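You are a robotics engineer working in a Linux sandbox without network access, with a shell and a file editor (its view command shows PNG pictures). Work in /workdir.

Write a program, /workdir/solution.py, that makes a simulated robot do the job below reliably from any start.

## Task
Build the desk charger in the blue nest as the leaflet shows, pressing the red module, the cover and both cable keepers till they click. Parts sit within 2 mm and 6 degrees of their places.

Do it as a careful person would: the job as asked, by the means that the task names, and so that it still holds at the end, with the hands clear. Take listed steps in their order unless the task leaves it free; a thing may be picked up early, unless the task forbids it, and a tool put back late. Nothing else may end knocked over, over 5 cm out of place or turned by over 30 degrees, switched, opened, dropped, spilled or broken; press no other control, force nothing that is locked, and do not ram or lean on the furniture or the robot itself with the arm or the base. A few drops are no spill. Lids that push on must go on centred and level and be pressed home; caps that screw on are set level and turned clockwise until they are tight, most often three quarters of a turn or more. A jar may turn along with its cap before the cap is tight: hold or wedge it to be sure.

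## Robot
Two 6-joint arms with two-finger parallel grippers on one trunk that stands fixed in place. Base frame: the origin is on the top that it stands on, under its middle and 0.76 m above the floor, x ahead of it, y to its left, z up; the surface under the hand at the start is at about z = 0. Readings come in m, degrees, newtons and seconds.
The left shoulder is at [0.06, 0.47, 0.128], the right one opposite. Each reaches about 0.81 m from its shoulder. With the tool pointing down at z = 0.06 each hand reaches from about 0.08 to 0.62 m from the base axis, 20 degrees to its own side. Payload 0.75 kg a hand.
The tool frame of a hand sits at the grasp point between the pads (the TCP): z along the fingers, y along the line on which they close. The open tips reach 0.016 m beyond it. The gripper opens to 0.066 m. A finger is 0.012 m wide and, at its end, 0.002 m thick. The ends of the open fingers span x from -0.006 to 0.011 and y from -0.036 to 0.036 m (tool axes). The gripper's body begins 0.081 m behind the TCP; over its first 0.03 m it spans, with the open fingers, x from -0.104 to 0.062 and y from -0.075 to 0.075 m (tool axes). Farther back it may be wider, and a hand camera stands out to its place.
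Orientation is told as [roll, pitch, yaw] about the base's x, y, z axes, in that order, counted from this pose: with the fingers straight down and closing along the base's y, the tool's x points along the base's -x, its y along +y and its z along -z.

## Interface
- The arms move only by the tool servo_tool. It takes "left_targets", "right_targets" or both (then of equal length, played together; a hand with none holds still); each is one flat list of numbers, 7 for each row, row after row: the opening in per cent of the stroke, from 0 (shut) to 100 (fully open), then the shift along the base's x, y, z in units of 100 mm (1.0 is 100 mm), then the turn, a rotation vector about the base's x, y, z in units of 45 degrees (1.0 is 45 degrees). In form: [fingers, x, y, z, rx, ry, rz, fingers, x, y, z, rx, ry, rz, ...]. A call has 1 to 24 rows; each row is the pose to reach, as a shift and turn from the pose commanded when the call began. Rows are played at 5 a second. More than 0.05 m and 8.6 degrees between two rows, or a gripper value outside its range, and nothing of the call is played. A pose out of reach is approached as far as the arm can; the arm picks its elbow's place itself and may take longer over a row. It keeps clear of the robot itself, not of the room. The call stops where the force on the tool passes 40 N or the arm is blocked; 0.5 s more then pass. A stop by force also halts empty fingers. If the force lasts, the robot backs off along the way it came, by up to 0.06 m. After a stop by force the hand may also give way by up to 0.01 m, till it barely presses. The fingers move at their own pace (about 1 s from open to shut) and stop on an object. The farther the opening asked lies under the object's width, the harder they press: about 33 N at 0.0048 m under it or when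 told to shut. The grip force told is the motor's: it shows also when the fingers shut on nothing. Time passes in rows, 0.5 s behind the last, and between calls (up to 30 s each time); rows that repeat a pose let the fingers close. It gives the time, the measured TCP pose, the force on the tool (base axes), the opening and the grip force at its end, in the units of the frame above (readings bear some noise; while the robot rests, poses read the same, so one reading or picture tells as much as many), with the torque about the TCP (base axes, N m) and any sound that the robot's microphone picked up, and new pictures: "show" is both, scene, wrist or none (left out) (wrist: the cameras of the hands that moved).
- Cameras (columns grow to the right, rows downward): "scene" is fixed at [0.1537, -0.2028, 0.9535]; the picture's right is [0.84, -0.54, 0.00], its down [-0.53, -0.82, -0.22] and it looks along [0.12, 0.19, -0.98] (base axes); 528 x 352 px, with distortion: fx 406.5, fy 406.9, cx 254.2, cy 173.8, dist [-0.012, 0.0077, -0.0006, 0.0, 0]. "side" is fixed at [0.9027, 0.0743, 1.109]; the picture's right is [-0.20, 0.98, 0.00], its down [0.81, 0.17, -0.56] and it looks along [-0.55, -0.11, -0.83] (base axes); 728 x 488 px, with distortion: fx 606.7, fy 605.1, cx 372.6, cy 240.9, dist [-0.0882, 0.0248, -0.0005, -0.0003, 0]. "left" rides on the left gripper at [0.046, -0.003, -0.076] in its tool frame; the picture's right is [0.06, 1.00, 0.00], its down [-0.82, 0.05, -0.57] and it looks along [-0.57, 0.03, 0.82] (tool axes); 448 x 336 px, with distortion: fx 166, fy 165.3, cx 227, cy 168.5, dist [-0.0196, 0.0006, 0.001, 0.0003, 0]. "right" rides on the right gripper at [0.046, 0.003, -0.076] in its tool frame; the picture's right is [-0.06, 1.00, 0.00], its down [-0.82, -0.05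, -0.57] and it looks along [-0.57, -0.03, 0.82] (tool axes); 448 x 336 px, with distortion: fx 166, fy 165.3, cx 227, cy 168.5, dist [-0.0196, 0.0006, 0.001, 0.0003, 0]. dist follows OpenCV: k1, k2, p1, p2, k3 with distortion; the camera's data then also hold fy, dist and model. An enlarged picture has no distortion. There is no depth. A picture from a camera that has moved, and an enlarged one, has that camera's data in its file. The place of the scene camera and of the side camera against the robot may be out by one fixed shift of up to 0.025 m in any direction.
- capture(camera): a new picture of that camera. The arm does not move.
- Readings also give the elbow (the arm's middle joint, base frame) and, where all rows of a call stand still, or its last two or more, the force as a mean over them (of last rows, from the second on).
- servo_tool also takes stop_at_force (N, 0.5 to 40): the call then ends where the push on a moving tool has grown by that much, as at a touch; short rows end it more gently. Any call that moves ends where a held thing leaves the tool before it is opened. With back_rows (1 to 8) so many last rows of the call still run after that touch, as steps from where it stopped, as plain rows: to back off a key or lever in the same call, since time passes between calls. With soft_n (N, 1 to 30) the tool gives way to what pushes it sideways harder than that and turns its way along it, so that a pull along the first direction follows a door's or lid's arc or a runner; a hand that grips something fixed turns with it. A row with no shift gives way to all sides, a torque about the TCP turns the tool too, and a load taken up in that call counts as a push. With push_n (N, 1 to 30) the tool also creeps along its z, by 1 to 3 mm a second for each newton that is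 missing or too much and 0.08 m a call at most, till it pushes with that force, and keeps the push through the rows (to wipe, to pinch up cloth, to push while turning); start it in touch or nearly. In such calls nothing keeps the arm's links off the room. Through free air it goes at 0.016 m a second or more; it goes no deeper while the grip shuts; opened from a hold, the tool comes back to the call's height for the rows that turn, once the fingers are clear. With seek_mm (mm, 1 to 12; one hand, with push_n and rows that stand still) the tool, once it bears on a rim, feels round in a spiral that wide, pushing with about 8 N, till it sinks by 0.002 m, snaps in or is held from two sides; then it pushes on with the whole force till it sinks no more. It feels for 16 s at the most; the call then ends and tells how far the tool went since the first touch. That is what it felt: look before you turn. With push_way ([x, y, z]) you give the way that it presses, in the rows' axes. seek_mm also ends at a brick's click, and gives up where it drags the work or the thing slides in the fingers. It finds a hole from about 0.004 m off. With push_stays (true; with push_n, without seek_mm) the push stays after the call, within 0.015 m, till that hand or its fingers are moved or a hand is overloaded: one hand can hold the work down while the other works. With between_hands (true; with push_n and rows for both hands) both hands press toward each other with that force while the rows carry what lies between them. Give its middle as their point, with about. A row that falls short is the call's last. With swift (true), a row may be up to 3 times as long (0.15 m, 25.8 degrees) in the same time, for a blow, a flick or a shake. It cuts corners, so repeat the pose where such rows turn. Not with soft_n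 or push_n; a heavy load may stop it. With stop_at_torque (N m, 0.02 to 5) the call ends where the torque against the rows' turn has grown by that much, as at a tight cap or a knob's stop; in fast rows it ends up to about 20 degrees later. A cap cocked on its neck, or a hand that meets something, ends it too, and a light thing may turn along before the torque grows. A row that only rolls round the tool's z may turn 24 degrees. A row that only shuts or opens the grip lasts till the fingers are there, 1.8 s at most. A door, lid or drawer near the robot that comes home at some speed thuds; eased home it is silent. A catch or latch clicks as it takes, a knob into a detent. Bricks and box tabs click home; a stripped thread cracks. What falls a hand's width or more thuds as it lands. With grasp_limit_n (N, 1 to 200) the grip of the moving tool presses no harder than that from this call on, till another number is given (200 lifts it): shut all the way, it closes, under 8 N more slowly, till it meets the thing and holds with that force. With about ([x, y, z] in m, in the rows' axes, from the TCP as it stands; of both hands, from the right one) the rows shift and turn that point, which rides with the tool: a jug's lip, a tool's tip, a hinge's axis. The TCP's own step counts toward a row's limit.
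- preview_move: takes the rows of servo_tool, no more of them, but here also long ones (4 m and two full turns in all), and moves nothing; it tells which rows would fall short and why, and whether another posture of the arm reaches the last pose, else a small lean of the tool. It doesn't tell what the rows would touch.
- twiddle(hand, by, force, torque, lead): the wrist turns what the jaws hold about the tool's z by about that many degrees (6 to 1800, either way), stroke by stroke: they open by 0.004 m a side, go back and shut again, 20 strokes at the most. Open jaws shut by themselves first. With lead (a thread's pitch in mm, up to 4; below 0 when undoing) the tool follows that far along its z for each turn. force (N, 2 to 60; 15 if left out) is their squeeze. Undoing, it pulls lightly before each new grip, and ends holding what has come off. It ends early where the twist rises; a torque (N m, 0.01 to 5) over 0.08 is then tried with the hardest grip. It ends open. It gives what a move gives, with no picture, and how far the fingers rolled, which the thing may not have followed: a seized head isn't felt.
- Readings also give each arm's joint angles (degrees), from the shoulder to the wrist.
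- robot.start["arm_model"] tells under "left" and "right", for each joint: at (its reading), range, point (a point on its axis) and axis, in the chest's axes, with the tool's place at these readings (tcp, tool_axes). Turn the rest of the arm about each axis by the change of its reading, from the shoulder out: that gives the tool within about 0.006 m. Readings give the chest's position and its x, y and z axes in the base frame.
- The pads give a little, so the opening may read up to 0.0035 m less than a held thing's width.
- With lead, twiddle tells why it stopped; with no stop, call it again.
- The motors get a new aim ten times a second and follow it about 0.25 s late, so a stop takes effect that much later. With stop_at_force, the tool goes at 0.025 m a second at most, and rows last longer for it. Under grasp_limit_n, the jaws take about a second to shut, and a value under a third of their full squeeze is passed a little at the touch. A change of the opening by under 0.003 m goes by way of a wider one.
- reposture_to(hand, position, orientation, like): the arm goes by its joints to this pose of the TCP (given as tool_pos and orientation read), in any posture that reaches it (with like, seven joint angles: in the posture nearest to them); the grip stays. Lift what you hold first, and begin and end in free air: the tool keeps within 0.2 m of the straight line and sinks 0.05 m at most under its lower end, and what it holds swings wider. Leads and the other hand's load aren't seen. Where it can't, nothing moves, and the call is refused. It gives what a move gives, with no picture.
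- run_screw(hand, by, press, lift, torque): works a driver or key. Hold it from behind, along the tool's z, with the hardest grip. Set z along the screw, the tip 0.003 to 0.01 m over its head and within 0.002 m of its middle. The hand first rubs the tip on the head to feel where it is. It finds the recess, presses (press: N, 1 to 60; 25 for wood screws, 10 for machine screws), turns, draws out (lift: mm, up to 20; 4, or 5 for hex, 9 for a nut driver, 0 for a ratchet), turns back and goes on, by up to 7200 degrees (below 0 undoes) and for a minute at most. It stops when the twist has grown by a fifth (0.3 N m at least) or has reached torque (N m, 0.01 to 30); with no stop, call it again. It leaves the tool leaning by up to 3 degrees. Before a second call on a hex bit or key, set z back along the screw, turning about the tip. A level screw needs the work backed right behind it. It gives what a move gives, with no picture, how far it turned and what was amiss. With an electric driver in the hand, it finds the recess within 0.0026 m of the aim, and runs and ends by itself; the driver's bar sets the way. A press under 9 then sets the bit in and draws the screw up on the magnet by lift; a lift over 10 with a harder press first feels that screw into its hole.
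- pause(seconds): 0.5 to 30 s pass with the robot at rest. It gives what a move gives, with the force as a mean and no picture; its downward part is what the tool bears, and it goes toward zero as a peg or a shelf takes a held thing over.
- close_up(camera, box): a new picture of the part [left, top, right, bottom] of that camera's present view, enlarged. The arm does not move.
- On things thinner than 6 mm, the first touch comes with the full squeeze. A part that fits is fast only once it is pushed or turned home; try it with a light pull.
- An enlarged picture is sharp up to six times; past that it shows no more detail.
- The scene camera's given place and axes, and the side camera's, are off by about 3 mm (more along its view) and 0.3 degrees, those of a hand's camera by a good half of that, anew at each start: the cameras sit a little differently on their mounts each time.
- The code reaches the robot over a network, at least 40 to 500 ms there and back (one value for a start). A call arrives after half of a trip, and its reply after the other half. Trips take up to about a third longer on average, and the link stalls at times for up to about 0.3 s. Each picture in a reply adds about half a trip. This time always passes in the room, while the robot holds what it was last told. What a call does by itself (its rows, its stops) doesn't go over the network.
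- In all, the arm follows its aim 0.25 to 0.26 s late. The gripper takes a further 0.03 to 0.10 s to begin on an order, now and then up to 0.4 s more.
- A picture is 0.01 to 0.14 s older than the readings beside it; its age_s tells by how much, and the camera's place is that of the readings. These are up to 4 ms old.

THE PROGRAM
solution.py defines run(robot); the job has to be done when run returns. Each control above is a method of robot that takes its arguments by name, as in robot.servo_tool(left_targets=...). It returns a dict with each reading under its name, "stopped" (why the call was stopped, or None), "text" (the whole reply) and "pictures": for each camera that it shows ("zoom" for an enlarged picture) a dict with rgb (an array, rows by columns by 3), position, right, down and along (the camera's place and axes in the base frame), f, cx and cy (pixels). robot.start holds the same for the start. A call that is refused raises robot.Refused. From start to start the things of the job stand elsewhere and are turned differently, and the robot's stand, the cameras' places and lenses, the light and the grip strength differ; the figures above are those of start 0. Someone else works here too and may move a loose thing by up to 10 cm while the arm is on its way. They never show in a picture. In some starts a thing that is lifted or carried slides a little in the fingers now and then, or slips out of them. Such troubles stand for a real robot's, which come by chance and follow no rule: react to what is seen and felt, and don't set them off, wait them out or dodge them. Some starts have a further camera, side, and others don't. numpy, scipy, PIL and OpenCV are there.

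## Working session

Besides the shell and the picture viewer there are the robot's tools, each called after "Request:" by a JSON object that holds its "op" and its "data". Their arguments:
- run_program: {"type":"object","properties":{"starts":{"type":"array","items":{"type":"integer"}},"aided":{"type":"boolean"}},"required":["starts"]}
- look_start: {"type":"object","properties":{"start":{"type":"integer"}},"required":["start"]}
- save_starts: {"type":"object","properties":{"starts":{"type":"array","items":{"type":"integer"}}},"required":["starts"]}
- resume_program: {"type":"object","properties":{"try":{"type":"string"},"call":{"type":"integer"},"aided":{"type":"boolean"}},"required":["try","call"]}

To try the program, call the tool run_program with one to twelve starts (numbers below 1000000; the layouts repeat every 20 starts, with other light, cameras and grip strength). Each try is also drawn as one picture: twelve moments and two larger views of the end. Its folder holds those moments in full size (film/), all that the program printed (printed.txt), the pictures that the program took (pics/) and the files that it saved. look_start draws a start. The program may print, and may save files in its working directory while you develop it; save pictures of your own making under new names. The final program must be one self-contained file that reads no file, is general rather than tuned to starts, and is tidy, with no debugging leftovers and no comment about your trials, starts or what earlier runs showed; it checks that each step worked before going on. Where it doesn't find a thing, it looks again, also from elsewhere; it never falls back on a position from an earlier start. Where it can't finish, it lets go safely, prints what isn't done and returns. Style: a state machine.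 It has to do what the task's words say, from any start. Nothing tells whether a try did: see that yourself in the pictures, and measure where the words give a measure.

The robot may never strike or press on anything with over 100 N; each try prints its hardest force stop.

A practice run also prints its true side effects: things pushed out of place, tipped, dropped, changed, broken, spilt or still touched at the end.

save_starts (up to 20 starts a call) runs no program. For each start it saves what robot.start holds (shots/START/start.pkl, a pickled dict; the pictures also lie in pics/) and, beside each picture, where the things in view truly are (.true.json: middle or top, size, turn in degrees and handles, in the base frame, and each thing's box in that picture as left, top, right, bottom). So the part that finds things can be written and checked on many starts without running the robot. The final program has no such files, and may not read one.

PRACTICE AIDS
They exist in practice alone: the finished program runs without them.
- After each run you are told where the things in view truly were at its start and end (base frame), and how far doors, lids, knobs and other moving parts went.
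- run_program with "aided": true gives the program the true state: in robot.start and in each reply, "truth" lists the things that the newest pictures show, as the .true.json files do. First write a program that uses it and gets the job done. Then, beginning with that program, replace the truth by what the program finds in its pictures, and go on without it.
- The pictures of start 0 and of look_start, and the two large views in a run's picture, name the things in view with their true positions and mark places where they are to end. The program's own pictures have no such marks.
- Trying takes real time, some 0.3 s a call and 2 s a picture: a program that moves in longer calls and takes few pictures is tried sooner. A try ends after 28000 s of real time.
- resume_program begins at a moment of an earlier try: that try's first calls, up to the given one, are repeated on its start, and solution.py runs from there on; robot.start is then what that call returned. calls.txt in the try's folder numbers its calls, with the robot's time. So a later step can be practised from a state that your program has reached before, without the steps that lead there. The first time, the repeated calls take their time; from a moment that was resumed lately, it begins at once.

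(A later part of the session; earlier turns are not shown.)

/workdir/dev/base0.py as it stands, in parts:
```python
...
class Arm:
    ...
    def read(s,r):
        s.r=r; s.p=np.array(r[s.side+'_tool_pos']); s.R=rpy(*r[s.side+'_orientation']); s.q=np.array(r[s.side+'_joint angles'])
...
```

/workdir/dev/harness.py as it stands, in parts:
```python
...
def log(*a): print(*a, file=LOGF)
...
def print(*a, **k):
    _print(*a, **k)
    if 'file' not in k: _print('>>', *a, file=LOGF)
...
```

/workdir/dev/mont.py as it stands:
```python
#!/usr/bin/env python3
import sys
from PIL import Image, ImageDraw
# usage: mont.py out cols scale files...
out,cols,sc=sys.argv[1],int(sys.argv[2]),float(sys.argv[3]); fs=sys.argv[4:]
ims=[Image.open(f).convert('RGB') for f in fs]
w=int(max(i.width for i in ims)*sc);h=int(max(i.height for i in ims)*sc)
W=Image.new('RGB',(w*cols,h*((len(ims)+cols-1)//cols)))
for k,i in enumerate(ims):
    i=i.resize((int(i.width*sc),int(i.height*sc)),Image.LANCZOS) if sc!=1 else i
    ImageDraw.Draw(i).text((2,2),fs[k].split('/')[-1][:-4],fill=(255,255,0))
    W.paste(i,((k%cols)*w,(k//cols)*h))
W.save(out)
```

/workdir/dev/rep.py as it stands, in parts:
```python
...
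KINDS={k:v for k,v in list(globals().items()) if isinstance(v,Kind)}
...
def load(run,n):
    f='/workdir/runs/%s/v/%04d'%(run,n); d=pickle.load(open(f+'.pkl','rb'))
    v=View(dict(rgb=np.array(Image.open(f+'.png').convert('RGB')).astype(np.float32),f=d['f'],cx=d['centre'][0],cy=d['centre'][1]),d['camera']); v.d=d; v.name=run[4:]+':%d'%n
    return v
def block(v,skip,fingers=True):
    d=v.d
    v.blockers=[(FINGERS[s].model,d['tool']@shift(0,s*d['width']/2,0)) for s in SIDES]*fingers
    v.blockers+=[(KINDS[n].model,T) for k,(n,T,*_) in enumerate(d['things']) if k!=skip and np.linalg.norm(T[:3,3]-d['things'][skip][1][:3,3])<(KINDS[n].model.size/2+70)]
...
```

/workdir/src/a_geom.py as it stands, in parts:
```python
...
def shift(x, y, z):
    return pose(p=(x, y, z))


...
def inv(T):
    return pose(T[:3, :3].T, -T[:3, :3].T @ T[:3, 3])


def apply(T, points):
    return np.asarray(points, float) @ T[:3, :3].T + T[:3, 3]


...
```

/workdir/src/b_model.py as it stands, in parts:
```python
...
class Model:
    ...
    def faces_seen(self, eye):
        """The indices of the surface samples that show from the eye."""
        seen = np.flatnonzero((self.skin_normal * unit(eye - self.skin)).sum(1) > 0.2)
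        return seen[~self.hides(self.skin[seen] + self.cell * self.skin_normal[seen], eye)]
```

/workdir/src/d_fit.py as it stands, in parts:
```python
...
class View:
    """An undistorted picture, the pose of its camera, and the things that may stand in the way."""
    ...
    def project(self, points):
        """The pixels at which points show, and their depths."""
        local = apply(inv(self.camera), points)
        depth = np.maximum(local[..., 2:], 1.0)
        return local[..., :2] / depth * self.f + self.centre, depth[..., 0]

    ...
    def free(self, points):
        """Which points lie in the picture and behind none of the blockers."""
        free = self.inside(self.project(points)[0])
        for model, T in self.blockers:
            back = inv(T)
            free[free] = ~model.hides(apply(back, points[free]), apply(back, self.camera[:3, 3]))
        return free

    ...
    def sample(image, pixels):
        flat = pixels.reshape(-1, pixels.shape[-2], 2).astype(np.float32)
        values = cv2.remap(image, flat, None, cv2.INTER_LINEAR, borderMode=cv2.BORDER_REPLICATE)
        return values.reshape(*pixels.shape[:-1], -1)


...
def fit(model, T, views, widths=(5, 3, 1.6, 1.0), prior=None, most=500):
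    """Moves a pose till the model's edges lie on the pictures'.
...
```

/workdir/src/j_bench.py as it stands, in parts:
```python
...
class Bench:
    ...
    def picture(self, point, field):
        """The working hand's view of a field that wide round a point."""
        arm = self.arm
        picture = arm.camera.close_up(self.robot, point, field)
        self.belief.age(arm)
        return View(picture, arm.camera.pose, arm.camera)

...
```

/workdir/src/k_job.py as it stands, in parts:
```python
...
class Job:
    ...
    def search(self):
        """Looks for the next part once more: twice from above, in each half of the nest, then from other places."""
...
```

```bash
cd /workdir; echo 1021; grep -n "STATE\|>>\|GUIDE\|plan" runs/034_start1021/log.txt | sed -n '/light guide find/,/cooling block find/p' | cut -c1-165 | head -70; echo 1013; grep -B14 -A3 '>> mains' runs/034_start1013/log.txt | cut -c1-165; grep "adopt.*INLET" runs/034_start1013/log.txt | cut -c1-165
```

```text
1021
145:STATE 110 light guide find t=211 real=431
149:   adopt 0116 GUIDE [190.59  98.23  16.03] yaw 6.1 tilt 1.6 sup [0.68 0.7 ] z [17.67 17.35]
151:STATE 116 light guide choose t=226 real=454
152:   plan 0.09 left w 12 final lean 2/0 tip [ 0.  0. 11.] goal [233.96 -52.87  20.25]
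153:STATE 116 light guide pick t=226 real=455
155:   track 0119 GUIDE OK sup [0.75 0.75] inn [ 0.17 -0.85  2.09  0.28 -0.29 -0.09] z 2.4
160:   track 0125 GUIDE OK sup [0.5 0.5] inn [-0.35  0.1  -0.44  1.67 -2.48  0.47] z 2.6
161:STATE 125 light guide carry t=244 real=484
163:STATE 126 light guide align t=248 real=489
164:   track 0127 GUIDE OK sup [0.33 0.33] inn [ 0.19 -0.1  -0.5  -0.99 -1.11  2.12] z 1.8
169:   track 0129 GUIDE OK sup [0.2 0.2] inn [-0.37 -0.11 -0.77 -0.06 -0.65 -0.25] z 1.4
173:STATE 129 light guide insert t=251 real=497
180:   track 0135 GUIDE NO sup [0.16 0.16] inn [-1.81  0.03  0.33  0.03  3.37  0.31] z 1.3
181:>> light guide: it is not in the fingers as it should be
182:STATE 135 light guide recover t=259 real=516
184:STATE 136 light guide carry t=262 real=523
186:STATE 137 light guide put_down t=266 real=528
187:   track 0138 GUIDE OK sup [0.49 0.49] inn [-0.41 -0.08 -0.61  0.2  -0.13  0.22] z 1.1
193:STATE 144 light guide review t=276 real=544
199:STATE 158 light guide inspect t=292 real=574
208:STATE 160 light guide find t=295 real=579
211:   adopt 0164 GUIDE [191.11  98.37  16.06] yaw 10.1 tilt 0.1 sup [0.74 0.75] z [17.8  18.11]
213:STATE 164 light guide choose t=303 real=593
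214:   plan 0.09 left w 12 final lean 0/0 tip [ 0. -0. 11.] goal [232.87 -53.48  20.15]
215:STATE 164 light guide pick t=303 real=593
217:   track 0166 GUIDE OK sup [0.77 0.78] inn [ 0.23  0.33  1.61 -0.16 -0.06  0.85] z 1.8
225:   track 0175 GUIDE OK sup [0.53 0.53] inn [ 0.08 -0.05 -1.62  0.99 -2.51 -0.56] z 2.5
226:STATE 175 light guide carry t=321 real=622
228:STATE 176 light guide align t=324 real=629
229:   track 0177 GUIDE OK sup [0.34 0.33] inn [-0.09 -0.03 -0.92 -0.39 -1.23  0.04] z 1.5
234:   track 0179 GUIDE OK sup [0.22 0.22] inn [-0.43  0.02 -1.49 -0.16 -1.19  0.61] z 1.5
238:STATE 179 light guide insert t=327 real=638
245:   track 0185 GUIDE NO sup [0.15 0.17] inn [-1.62 -0.26 -2.11 -0.68  0.51  0.02] z 1.2
246:>> light guide: it is not in the fingers as it should be
247:STATE 185 light guide recover t=336 real=658
249:STATE 186 light guide carry t=339 real=664
251:STATE 187 light guide put_down t=343 real=670
252:   track 0188 GUIDE OK sup [0.52 0.52] inn [-0.55 -0.15 -0.85  0.08 -0.    0.56] z 1.3
258:STATE 194 light guide review t=353 real=687
264:STATE 208 light guide inspect t=369 real=720
273:STATE 210 light guide find t=372 real=726
276:   adopt 0214 GUIDE [191.91 100.52  16.03] yaw 12.1 tilt 2.1 sup [0.64 0.72] z [17.2  17.31]
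278:STATE 214 light guide choose t=379 real=740
279:   plan 0.09 left w 12 final lean 2/0 tip [ 0.  0. 11.] goal [232.48 -53.54  20.18]
280:STATE 214 light guide pick t=379 real=741
282:   track 0217 GUIDE OK sup [0.76 0.77] inn [ 0.49 -1.32  1.71 -0.05 -0.28  1.48] z 2.4
287:   track 0223 GUIDE OK sup [0.5 0.5] inn [-0.07 -0.37 -1.07 -0.09 -2.85  0.66] z 2.4
288:STATE 223 light guide carry t=399 real=771
290:STATE 224 light guide align t=402 real=777
291:   track 0225 GUIDE OK sup [0.31 0.32] inn [-0.1  -0.23 -0.83 -1.2  -0.77 -0.66] z 1.6
296:   track 0227 GUIDE NO sup [0.17 0.17] inn [-0.07 -0.03  0.23 -0.16 -0.21 -0.05] z 0.2
297:>> light guide: it is not in the fingers as it should be
298:STATE 227 light guide recover t=406 real=788
300:STATE 228 light guide carry t=409 real=794
302:STATE 229 light guide put_down t=412 real=799
303:   track 0230 GUIDE OK sup [0.46 0.47] inn [-0.7  -0.22 -1.34  0.39 -0.68  0.37] z 2.2
309:STATE 236 light guide review t=422 real=817
313:   lose GUIDE [191. 100.  16.]
314:   enter GUIDE [208. 107.   6.] yaw -120 tilt 85
317:STATE 250 light guide inspect t=439 real=851
326:STATE 252 light guide find t=441 real=856
329:   adopt 0256 GUIDE [207.76 106.95   6.13] yaw -75.1 tilt 89.7 sup [0.67 0.68] z [8.08 7.47]
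331:STATE 256 light guide choose t=448 real=868
332:   plan 6.40 left w 12 stage lean 2/0 tip [-3.  0. 17.] goal [186. 120.   6.]
333:STATE 256 light guide pick t=448 real=870
335:   track 0258 GUIDE OK sup [0.73 0.73] inn [ 0.09 -0.22  1.5  -2.58 -1.23  0.22] z 2.0
341:   track 0265 GUIDE OK sup [0.6  0.61] inn [-0.17  0.06  2.24 -1.11  1.15 -0.55] z 2.7
342:STATE 265 light guide carry t=465 real=896
344:STATE 267 light guide put_down t=472 real=909
345:   track 0268 GUIDE OK sup [0.62 0.63] inn [ 0.2  -0.09 -0.78 -0.64  3.61 -0.25] z 3.2
1013
     mv 259 l free to [324.84 119.55  72.06] miss [-0.41 -0.71 -0.99] F [ 1.1 -2.1 -1.2] w 65.9
   adopt 0260 INLET [328.72  86.31  22.88] yaw 88.3 tilt 0.5 sup [0.78 0.76] z [22.94 22.67]
   misfit [ -46.67  104.77  -10.63   -0.23   -0.71 -180.  ]
STATE 260 mains inlet choose t=536 real=1056
   plan 0.71 left w 26.0 final lean 0/0 tip [-3.  -0.  13.5] goal [222.58  42.85  23.08]
STATE 260 mains inlet pick t=536 real=1056
     mv 261 l free to [328.84  87.04  75.33] miss [-0.3   0.89  1.46] F [-2.7  6.4 -0.9] w 34.6
   track 0262 INLET OK sup [0.85 0.85] inn [-0.72  0.    0.07 -0.96 -0.57  0.06] z 1.7
     mv 263 l free to [328.16  86.02  58.11] miss [-0.2  -0.47  0.08] F [ 1.4 -2.   0.1] w 34.6
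     mv 264 l free to [329.43  85.74  41.29] miss [ 1.14 -0.76 -0.73] F [ 2.5 -4.  -0.1] w 34.6
     mv 265 l free to [328.45  86.45  41.03] miss [ 0.15 -0.05 -0.99] F [ 2.7 -3.5 -0.4] w 34.6
     mv 266 l free to [328.05  86.95  41.15] miss [-0.24  0.46 -0.88] F [-0.5  0.1 -1.1] w 34.6
     mv 267 l free to [329.04  85.54  40.99] miss [ 0.74 -0.96 -1.03] F [ 4.7 -7.  -0.4] w 34.6
   lose INLET [328.  87.  23.]
>> mains inlet: the fingers did not close on it as planned
STATE 269 mains inlet recover t=553 real=1079
     mv 270 l cont to [327.58  87.28  69.65] miss [-0.56  0.43 -1.59] F [ 0.8 -3.1 -1.3] w 34.7
STATE 270 mains inlet review t=556 real=1082
   adopt 0260 INLET [328.72  86.31  22.88] yaw 88.3 tilt 0.5 sup [0.78 0.76] z [22.94 22.67]
   adopt 0291 INLET [389.66  66.47  23.18] yaw 81.7 tilt 0.5 sup [0.78 0.82] z [22.62 23.17]
```

```bash
cd /workdir; echo 1018; grep "STATE.* \(search\|recover\|pick\|put_down\|accept\) \|>>\|enter\|lose\|adopt" runs/034_start1018/log.txt | cut -c1-135 | head -120
```

```text
1018
   enter HOUSING [454. 189.  22.] yaw -90 tilt 1
   enter BOARD [452. -51.  24.] yaw -91 tilt 2
   enter COVER [455.  61.  20.] yaw -90 tilt 1
   enter COOLER [515.  13.   5.] yaw 110 tilt 90
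   enter KEEPER [188. 198.   8.] yaw 135 tilt 3
   enter ORANGE_PORT [ 283. -122.    9.] yaw 69 tilt 90
   enter KEEPER [ 285. -171.    8.] yaw 167 tilt 6
   enter INLET [328. -11.  22.] yaw -28 tilt 1
   enter MODULE [239. -61.   3.] yaw 92 tilt 89
   enter BLUE_PORT [388. 274.   9.] yaw -81 tilt 90
   enter GUIDE [378. 125.  28.] yaw 2 tilt 0
   adopt 0031 HOUSING [456.44 187.2   21.66] yaw -90.0 tilt 0.7 sup [0.8  0.77] z [19.68 21.96]
STATE 31 lower housing pick t=74 real=214
STATE 65 lower housing accept t=135 real=333
   adopt 0084 BOARD [450.72 -53.2   22.47] yaw -90.3 tilt 0.1 sup [0.59 0.66] z [22.41 22.39]
STATE 84 main board pick t=173 real=398
STATE 118 main board accept t=235 real=519
   adopt 0125 GUIDE [379.22 122.81  26.79] yaw 12.7 tilt 0.9 sup [0.65 0.55] z [27.42 25.94]
STATE 125 light guide pick t=252 real=548
STATE 151 light guide accept t=296 real=638
   adopt 0156 COOLER [516.65   9.77   5.07] yaw 147.9 tilt 89.8 sup [0.81 0.84] z [5.26 6.56]
STATE 158 cooling block pick t=334 real=716
STATE 173 cooling block put_down t=362 real=770
   adopt 0184 COOLER [148.99 -88.97   4.96] yaw 78.6 tilt 90.2 sup [0.83 0.87] z [5.2  5.09]
STATE 185 cooling block pick t=388 real=814
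>> cooling block: it is no longer where it was seen
STATE 188 cooling block recover t=394 real=825
   lose COOLER [149. -89.   5.]
   enter COOLER [ 66. -34.   5.] yaw 130 tilt 90
   adopt 0210 COOLER [ 66.36 -32.91   4.98] yaw 115.5 tilt 90.1 sup [0.78 0.81] z [4.29 4.76]
STATE 213 cooling block pick t=449 real=917
STATE 223 cooling block put_down t=468 real=949
   adopt 0234 COOLER [150.98 -90.3    4.98] yaw 70.9 tilt 90.2 sup [0.83 0.86] z [5.2  5.22]
STATE 234 cooling block pick t=484 real=984
STATE 243 cooling block put_down t=500 real=1011
   adopt 0254 COOLER [ 149.23 -101.35    4.96] yaw 80.9 tilt 90.2 sup [0.81 0.83] z [4.68 5.21]
STATE 254 cooling block pick t=518 real=1047
STATE 265 cooling block put_down t=540 real=1082
   adopt 0276 COOLER [ 148.44 -111.4     4.95] yaw 76.9 tilt 90.2 sup [0.8  0.84] z [4.54 5.08]
STATE 276 cooling block pick t=558 real=1119
STATE 287 cooling block put_down t=579 real=1154
   adopt 0298 COOLER [ 148.95 -119.16    4.93] yaw 74.2 tilt 90.3 sup [0.81 0.83] z [4.55 4.7 ]
STATE 298 cooling block pick t=598 real=1193
STATE 308 cooling block put_down t=619 real=1230
   adopt 0319 COOLER [ 148.76 -129.49    4.92] yaw 80.0 tilt 90.4 sup [0.88 0.81] z [4.85 4.91]
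STATE 320 cooling block pick t=645 real=1278
STATE 352 cooling block accept t=700 real=1390
   adopt 0361 MODULE [240.49 -60.64   2.96] yaw 57.0 tilt 89.9 sup [0.63 0.74] z [2.86 1.82]
STATE 361 red module pick t=724 real=1433
STATE 371 red module put_down t=747 real=1473
   adopt 0382 MODULE [220.15 -61.49   2.81] yaw 63.4 tilt 90.6 sup [0.64 0.67] z [1.44 1.41]
STATE 382 red module pick t=764 real=1505
STATE 392 red module put_down t=782 real=1536
   adopt 0403 MODULE [210.65 -70.32   2.82] yaw 69.2 tilt 90.5 sup [0.63 0.67] z [1.3  1.65]
STATE 405 red module pick t=807 real=1579
STATE 431 red module accept t=854 real=1670
   adopt 0435 INLET [329.13 -11.31  22.54] yaw -28.2 tilt 0.4 sup [0.78 0.81] z [23.03 22.43]
STATE 435 mains inlet pick t=860 real=1683
STATE 468 mains inlet accept t=926 real=1815
   adopt 0474 ORANGE_PORT [ 284.36 -121.49    9.11] yaw -98.9 tilt 89.8 sup [0.78 0.73] z [ 9.33 10.2 ]
STATE 474 orange port block pick t=943 real=1849
STATE 484 orange port block put_down t=970 real=1894
   adopt 0495 ORANGE_PORT [ 219.55 -110.53    9.06] yaw -136.1 tilt 90.0 sup [0.81 0.76] z [9.72 9.15]
STATE 495 orange port block pick t=988 real=1933
STATE 507 orange port block put_down t=1022 real=1988
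   adopt 0518 ORANGE_PORT [ 219.27 -119.22   10.51] yaw -0.4 tilt 0.2 sup [0.69 0.86] z [10.34 10.94]
STATE 518 orange port block pick t=1039 real=2018
STATE 550 orange port block accept t=1097 real=2134
   adopt 0562 BLUE_PORT [389.16 271.4    9.1 ] yaw 114.6 tilt 89.8 sup [0.68 0.76] z [9.67 9.72]
STATE 562 blue port block pick t=1131 real=2192
STATE 574 blue port block put_down t=1165 real=2249
   adopt 0587 BLUE_PORT [218.21 -57.21   9.06] yaw -70.5 tilt 89.9 sup [0.69 0.7 ] z [8.48 9.26]
STATE 587 blue port block pick t=1192 real=2301
STATE 599 blue port block put_down t=1222 real=2358
   adopt 0610 BLUE_PORT [219.55 -58.82  10.5 ] yaw 30.2 tilt 0.3 sup [0.7  0.77] z [ 9.18 10.67]
STATE 612 blue port block pick t=1247 real=2405
STATE 642 blue port block accept t=1296 real=2501
   adopt 0649 COVER [457.45  57.98  18.49] yaw -91.3 tilt 2.9 sup [0.75 0.76] z [17.76 18.54]
STATE 649 top cover pick t=1311 real=2520
STATE 684 top cover accept t=1375 real=2638
   adopt 0688 KEEPER [191.26 196.97   8.03] yaw 135.0 tilt 0.2 sup [0.82 0.82] z [9.13 9.06]
STATE 688 first cable keeper pick t=1382 real=2648
STATE 716 first cable keeper accept t=1430 real=2712
   adopt 0722 KEEPER [ 286.06 -169.79    8.02] yaw 168.8 tilt 0.2 sup [0.81 0.85] z [8.61 9.02]
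STATE 722 second cable keeper pick t=1447 real=2731
STATE 747 second cable keeper accept t=1490 real=2793
>> The charger is built.
>> END done 11 calls 751 t=1499 real=2802 cpu=223
```

```bash
cd /workdir; d=runs/034_start1021/v; python dev/mont.py /tmp/m.png 3 1 $d/0125.png $d/0127.png $d/0129.png $d/0135.png $d/0135o.png $d/0227o.png; grep "plan \|adopt" runs/034_start1018/log.txt | sed -n '7,28p' | cut -c1-150; grep "STATE\|>>\|GUIDE\|plan" runs/034_start1021/log.txt | sed -n '/STATE 267/,/cooling block find/p' | cut -c1-150 | head -40
```

```text
   adopt 0156 COOLER [516.65   9.77   5.07] yaw 147.9 tilt 89.8 sup [0.81 0.84] z [5.26 6.56]
   plan 10.04 right w 30 stage lean 30/30 tip [ 2.8  -0.   16.85] goal [138.74 -96.5    5.  ]
   adopt 0184 COOLER [148.99 -88.97   4.96] yaw 78.6 tilt 90.2 sup [0.83 0.87] z [5.2  5.09]
   plan 5.30 left w 30 final lean 45/45 tip [-1.06  0.   18.18] goal [178.16  55.11  20.15]
   adopt 0210 COOLER [ 66.36 -32.91   4.98] yaw 115.5 tilt 90.1 sup [0.78 0.81] z [4.29 4.76]
   plan 7.90 right w 22 stage lean 30/30 tip [-1.3  -0.75 15.  ] goal [138.74 -96.5    5.  ]
   adopt 0234 COOLER [150.98 -90.3    4.98] yaw 70.9 tilt 90.2 sup [0.83 0.86] z [5.2  5.22]
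   plan 6.76 right w 22 stage lean 0/0 tip [-3.  0. 15.] goal [ 138.74 -106.5     5.  ]
   adopt 0254 COOLER [ 149.23 -101.35    4.96] yaw 80.9 tilt 90.2 sup [0.81 0.83] z [4.68 5.21]
   plan 6.76 right w 22 stage lean 0/0 tip [-3. -0. 15.] goal [ 138.74 -116.5     5.  ]
   adopt 0276 COOLER [ 148.44 -111.4     4.95] yaw 76.9 tilt 90.2 sup [0.8  0.84] z [4.54 5.08]
   plan 6.76 right w 22 stage lean 0/0 tip [-3. -0. 15.] goal [ 138.74 -126.5     5.  ]
   adopt 0298 COOLER [ 148.95 -119.16    4.93] yaw 74.2 tilt 90.3 sup [0.81 0.83] z [4.55 4.7 ]
   plan 6.77 right w 22 stage lean 0/0 tip [-3.  0. 15.] goal [ 143.5  -141.26    5.  ]
   adopt 0319 COOLER [ 148.76 -129.49    4.92] yaw 80.0 tilt 90.4 sup [0.88 0.81] z [4.85 4.91]
   plan 5.30 left w 30 final lean 45/45 tip [-1.06  0.   18.18] goal [178.08  55.75  20.29]
   adopt 0361 MODULE [240.49 -60.64   2.96] yaw 57.0 tilt 89.9 sup [0.63 0.74] z [2.86 1.82]
   plan 12.40 right w 26 stage lean 0/0 tip [-1.5  0.  18. ] goal [210.47 -65.5    2.95]
   adopt 0382 MODULE [220.15 -61.49   2.81] yaw 63.4 tilt 90.6 sup [0.64 0.67] z [1.44 1.41]
   plan 8.52 right w 26 stage lean 1/0 tip [-1.5 -0.  18. ] goal [200.47 -75.5    2.95]
   adopt 0403 MODULE [210.65 -70.32   2.82] yaw 69.2 tilt 90.5 sup [0.63 0.67] z [1.3  1.65]
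   plan 7.15 left w 26 final lean 46/45 tip [ 2.12 -0.   17.12] goal [191.6   60.32  24.63]
STATE 267 light guide put_down t=472 real=909
   track 0268 GUIDE OK sup [0.62 0.63] inn [ 0.2  -0.09 -0.78 -0.64  3.61 -0.25] z 3.2
STATE 274 light guide find t=482 real=927
   adopt 0278 GUIDE [170.52 120.38   5.96] yaw 96.8 tilt 90.2 sup [0.76 0.69] z [5.94 7.31]
STATE 278 light guide choose t=488 real=938
   plan 4.75 left w 12 final lean 45/45 tip [-1.06 -0.   15.94] goal [232.42 -53.46  20.17]
STATE 278 light guide pick t=488 real=940
   track 0280 GUIDE OK sup [0.67 0.67] inn [-0.44  0.38 -0.16  0.78 -0.05 -0.8 ] z 1.4
   track 0286 GUIDE OK sup [0.48 0.48] inn [ 0.04 -0.16  0.03  1.09  0.82 -0.46] z 1.0
STATE 286 light guide carry t=505 real=967
STATE 288 light guide align t=514 real=986
   track 0289 GUIDE OK sup [0.5  0.49] inn [ 0.83  0.43 -2.78 -0.12  1.52  0.51] z 4.2
   track 0291 GUIDE OK sup [0.43 0.39] inn [ 0.32  0.11 -1.05 -0.08  0.06  0.21] z 1.3
STATE 291 light guide insert t=517 real=994
   track 0296 GUIDE OK sup [0.6 0.6] inn [ 2.56  0.58 -1.47  0.83 -4.12 -0.47] z 2.9
STATE 300 light guide check t=532 real=1025
   track 0302 GUIDE OK sup [0.53 0.53] inn [-1.95 -0.1   1.69 -1.03  2.96  3.41] z 2.4
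   track 0304 GUIDE OK sup [0.61 0.61] inn [-0.23  0.17  1.23  0.03  0.78 -0.98] z 1.6
STATE 304 light guide accept t=540 real=1038
STATE 304 cooling block find t=540 real=1038
```

View /tmp/m.png

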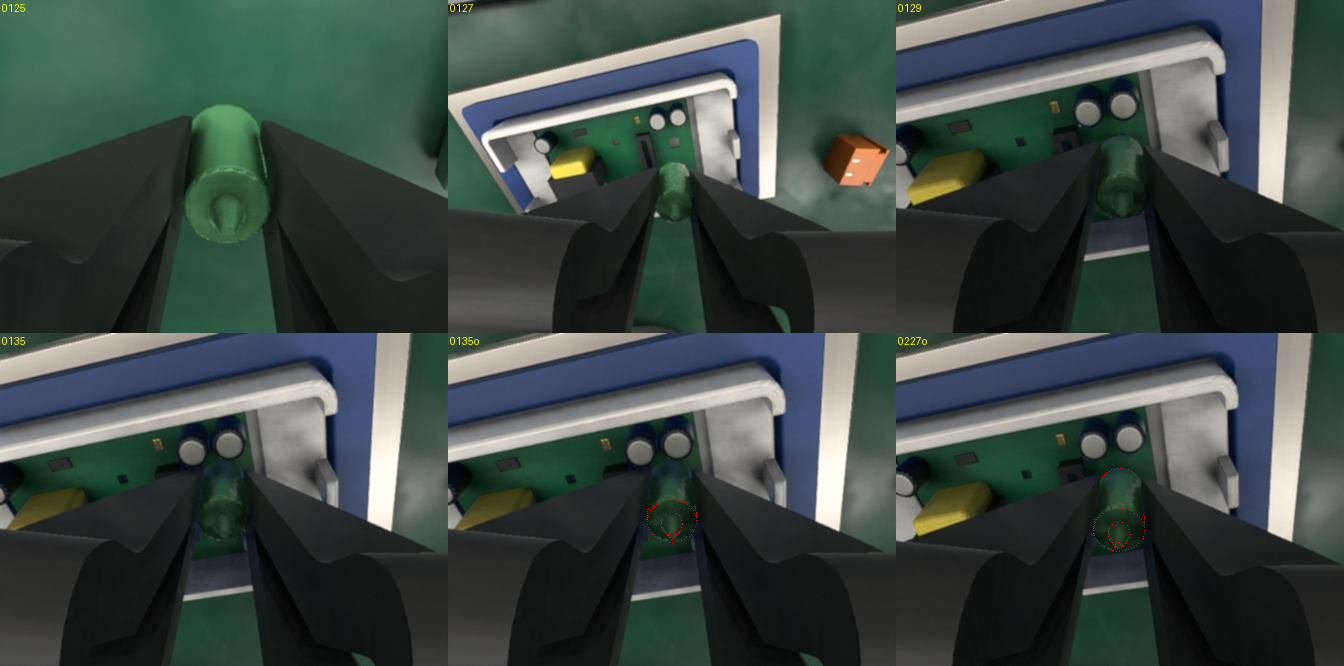

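```bash
cd /workdir; export OMP_NUM_THREADS=1 OPENBLAS_NUM_THREADS=1; cat > dev/t_dark.py <<'EOF'
exec(open('/workdir/dev/rep.py').read())
import collections
rows=collections.defaultdict(list)
for d in sorted(glob.glob('/workdir/runs/03[0-9]_*')+glob.glob('/workdir/runs/029_*')):
    run=os.path.basename(d); state=''
    for line in open(d+'/log.txt'):
        w=line.split()
        if line.startswith('STATE'): state=w[-3]
        elif w[:1]==['track'] and w[1].isdigit() and state in('align','insert') and w[2] not in('NEST',):
            n=int(w[1]); sup=max(float(x) for x in re.search(r'sup \[(.*?)\]',line).group(1).split())
            if sup<0.5 or w[2]=='GUIDE':
                dd=pickle.load(open(d+'/v/%04d.pkl'%n,'rb'))
                if any(t[0]==w[2] and t[2] for t in dd['things']): rows[w[2]].append((sup,run,n,w[3]))
for k,r in rows.items():
    r.sort(); print(k,len(r),[x[0] for x in r[:22]])
pickle.dump(dict(rows),open('/tmp/dark.pkl','wb'))
EOF
python dev/t_dark.py
cat > /tmp/t2.py <<'EOF'
exec(open('/workdir/dev/rep.py').read())
rows=pickle.load(open('/tmp/dark.pkl','rb'))
for name,cnt in (('GUIDE',18),('KEEPER',5),('COOLER',5),('MODULE',5),('INLET',5),('BLUE_PORT',3)):
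  for sup,run,n,ok in rows.get(name,[])[:cnt]:
    v=load(run,n); k=[j for j,t in enumerate(v.d['things']) if t[0]==name and t[2]][0]; T=v.d['things'][k][1]; m=KINDS[name].model; block(v,k)
    idx=m.faces_seen(apply(inv(T),v.camera[:3,3])); P=apply(T,m.skin[idx]); P=P[v.free(P)]
    lum=np.median(v.sample(v.rgb,v.project(P)[0][None])[0].max(1))
    out=''
    for g in (1,1.6,2.5):
        w=View(dict(v.picture,rgb=v.picture['rgb']*g),v.camera); w.blockers=v.blockers
        hold=np.diag(1/np.array([1,1,1,2,2,2.])**2)
        U,s,_=fit(m,T,[w],(2.5,1.6,1.0),(T,hold))
        R=v.d['tool'][:3,:3]
        wrong=[fit(m,W,[w],(2.5,1.6,1.0),(W,hold*4))[1] for W in [shift(*(R@o))@T for o in ((5,0,0),(-5,0,0),(0,0,9),(0,0,-9))]]
        out+=' | %.2f (%.2f)'%(s,max(wrong))
    print(name[:5],v.name,ok,'lum %3.0f'%lum,out)
EOF
python /tmp/t2.py
```

```text
GUIDE 244 [0.16, 0.17, 0.17, 0.2, 0.21, 0.22, 0.22, 0.22, 0.22, 0.22, 0.24, 0.24, 0.25, 0.25, 0.26, 0.26, 0.26, 0.26, 0.27, 0.27, 0.27, 0.27]
MODULE 38 [0.37, 0.39, 0.4, 0.4, 0.42, 0.42, 0.42, 0.43, 0.43, 0.44, 0.44, 0.45, 0.45, 0.45, 0.45, 0.46, 0.46, 0.46, 0.46, 0.47, 0.47, 0.47]
BLUE_PORT 8 [0.45, 0.46, 0.47, 0.47, 0.48, 0.48, 0.49, 0.49]
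INLET 3 [0.47, 0.49, 0.49]
BOARD 1 [0.49]
ORANGE_PORT 2 [0.45, 0.47]
GUIDE start1021:135 NO lum  45  | 0.16 (0.08) | 0.29 (0.12) | 0.39 (0.14)
GUIDE start1021:185 NO lum  46  | 0.15 (0.10) | 0.28 (0.13) | 0.35 (0.16)
GUIDE start1021:227 NO lum  51  | 0.17 (0.05) | 0.27 (0.12) | 0.32 (0.13)
GUIDE start1021:129 OK lum  53  | 0.20 (0.09) | 0.32 (0.14) | 0.41 (0.17)
GUIDE start1012:131 OK lum  66  | 0.21 (0.13) | 0.31 (0.17) | 0.38 (0.20)
GUIDE start273:166 OK lum  59  | 0.22 (0.11) | 0.33 (0.17) | 0.41 (0.20)
GUIDE start273:168 OK lum  56  | 0.21 (0.07) | 0.34 (0.13) | 0.40 (0.15)
GUIDE start1001:139 OK lum  51  | 0.21 (0.09) | 0.36 (0.17) | 0.44 (0.21)
GUIDE start1019:141 OK lum  46  | 0.21 (0.08) | 0.33 (0.12) | 0.42 (0.17)
GUIDE start1021:179 OK lum  68  | 0.22 (0.13) | 0.33 (0.15) | 0.38 (0.15)
GUIDE start241:135 OK lum  51  | 0.22 (0.09) | 0.36 (0.13) | 0.44 (0.19)
GUIDE start1019:135 OK lum  57  | 0.24 (0.09) | 0.33 (0.14) | 0.39 (0.15)
GUIDE start301:170 OK lum  58  | 0.25 (0.12) | 0.38 (0.19) | 0.44 (0.20)
GUIDE start304:152 OK lum  63  | 0.24 (0.15) | 0.34 (0.17) | 0.40 (0.19)
GUIDE start246:111 OK lum  93  | 0.25 (0.24) | 0.32 (0.31) | 0.34 (0.33)
GUIDE start301:164 OK lum  72  | 0.26 (0.08) | 0.37 (0.14) | 0.44 (0.19)
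GUIDE start334:163 OK lum  42  | 0.26 (0.06) | 0.44 (0.11) | 0.50 (0.14)
GUIDE start1017:136 OK lum  63  | 0.25 (0.09) | 0.39 (0.13) | 0.43 (0.15)
MODUL start1009:263 OK lum  45  | 0.36 (0.49) | 0.38 (0.45) | 0.38 (0.43)
MODUL start333:276 OK lum  62  | 0.38 (0.33) | 0.39 (0.35) | 0.37 (0.33)
MODUL start262:221 OK lum  99  | 0.41 (0.25) | 0.40 (0.25) | 0.39 (0.23)
MODUL start1022:226 OK lum  99  | 0.39 (0.23) | 0.37 (0.24) | 0.35 (0.23)
MODUL start243:237 OK lum  44  | 0.43 (0.26) | 0.41 (0.25) | 0.37 (0.24)
INLET start260:291 OK lum  80  | 0.47 (0.22) | 0.42 (0.17) | 0.29 (0.15)
INLET start260:293 OK lum  98  | 0.49 (0.21) | 0.42 (0.17) | 0.24 (0.14)
INLET start1009:314 OK lum  36  | 0.52 (0.26) | 0.50 (0.26) | 0.49 (0.25)
BLUE_ start333:426 OK lum 120  | 0.45 (0.18) | 0.47 (0.21) | 0.48 (0.22)
BLUE_ start1015:387 OK lum  87  | 0.47 (0.25) | 0.49 (0.27) | 0.47 (0.27)
BLUE_ start241:369 OK lum 102  | 0.47 (0.32) | 0.49 (0.32) | 0.50 (0.31)
```

```bash
cd /workdir && ls && ls src dev bak && wc -l src/*.py && cp -r src bak/src_l && ls runs | tail -30
```

```text
bak
dev
pics
runs
shots
solution.py
src
start0
bak:
src_a
src_b
src_c
src_d
src_e
src_f
src_g
src_h
src_i
src_j
src_k

dev:
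P.json
base0.py
cad.py
cad2.py
cad_bak1.py
cal.py
data7.py
e1.py
e2.py
e3.py
e4.py
e5.py
e6.py
e7.py
ed.py
fake.py
faults.py
harness.py
ins.py
lab.py
lay0.pkl
lay1.pkl
lay10.pkl
lay11.pkl
lay12.pkl
lay13.pkl
lay14.pkl
lay15.pkl
lay16.pkl
lay17.pkl
lay18.pkl
lay19.pkl
lay2.pkl
lay3.pkl
lay4.pkl
lay5.pkl
lay6.pkl
lay7.pkl
lay8.pkl
lay9.pkl
lg.sh
lint.py
mk.py
mont.py
mv.py
nest_poses.pkl
pano7.py
pecks.py
pole.py
rep.py
replay.py
sink.py
slips.py
stat.py
t3.py
t6.py
t7.py
t_dark.py
t_fit.py
t_fix.py
t_lay.py
t_loc.py
t_pano.py
t_plan.py
t_plan2.py
t_rec.py
t_rel.py
t_scan.py
t_slip.py
t_slip2.py
t_tum.py
t_tum2.py
tr.py
tune.py
tune2.py
x1.py
x2.py
x3.py
x4.py

src:
a_geom.py
b_model.py
c_parts.py
d_fit.py
e_find.py
f_arm.py
g_belief.py
h_plan.py
j_bench.py
k_job.py
   106 src/a_geom.py
   193 src/b_model.py
   182 src/c_parts.py
   261 src/d_fit.py
   268 src/e_find.py
   228 src/f_arm.py
   206 src/g_belief.py
   305 src/h_plan.py
   444 src/j_bench.py
   537 src/k_job.py
  2730 total
032_start327
032_start329
032_start331
032_start333
032_start334
032_start336
033_start1000
033_start1001
033_start1002
033_start1003
033_start1004
033_start1005
033_start1006
033_start1007
033_start1008
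033_start1009
033_start1010
033_start1011
034_start1012
034_start1013
034_start1014
034_start1015
034_start1016
034_start1017
034_start1018
034_start1019
034_start1020
034_start1021
034_start1022
034_start1023
```

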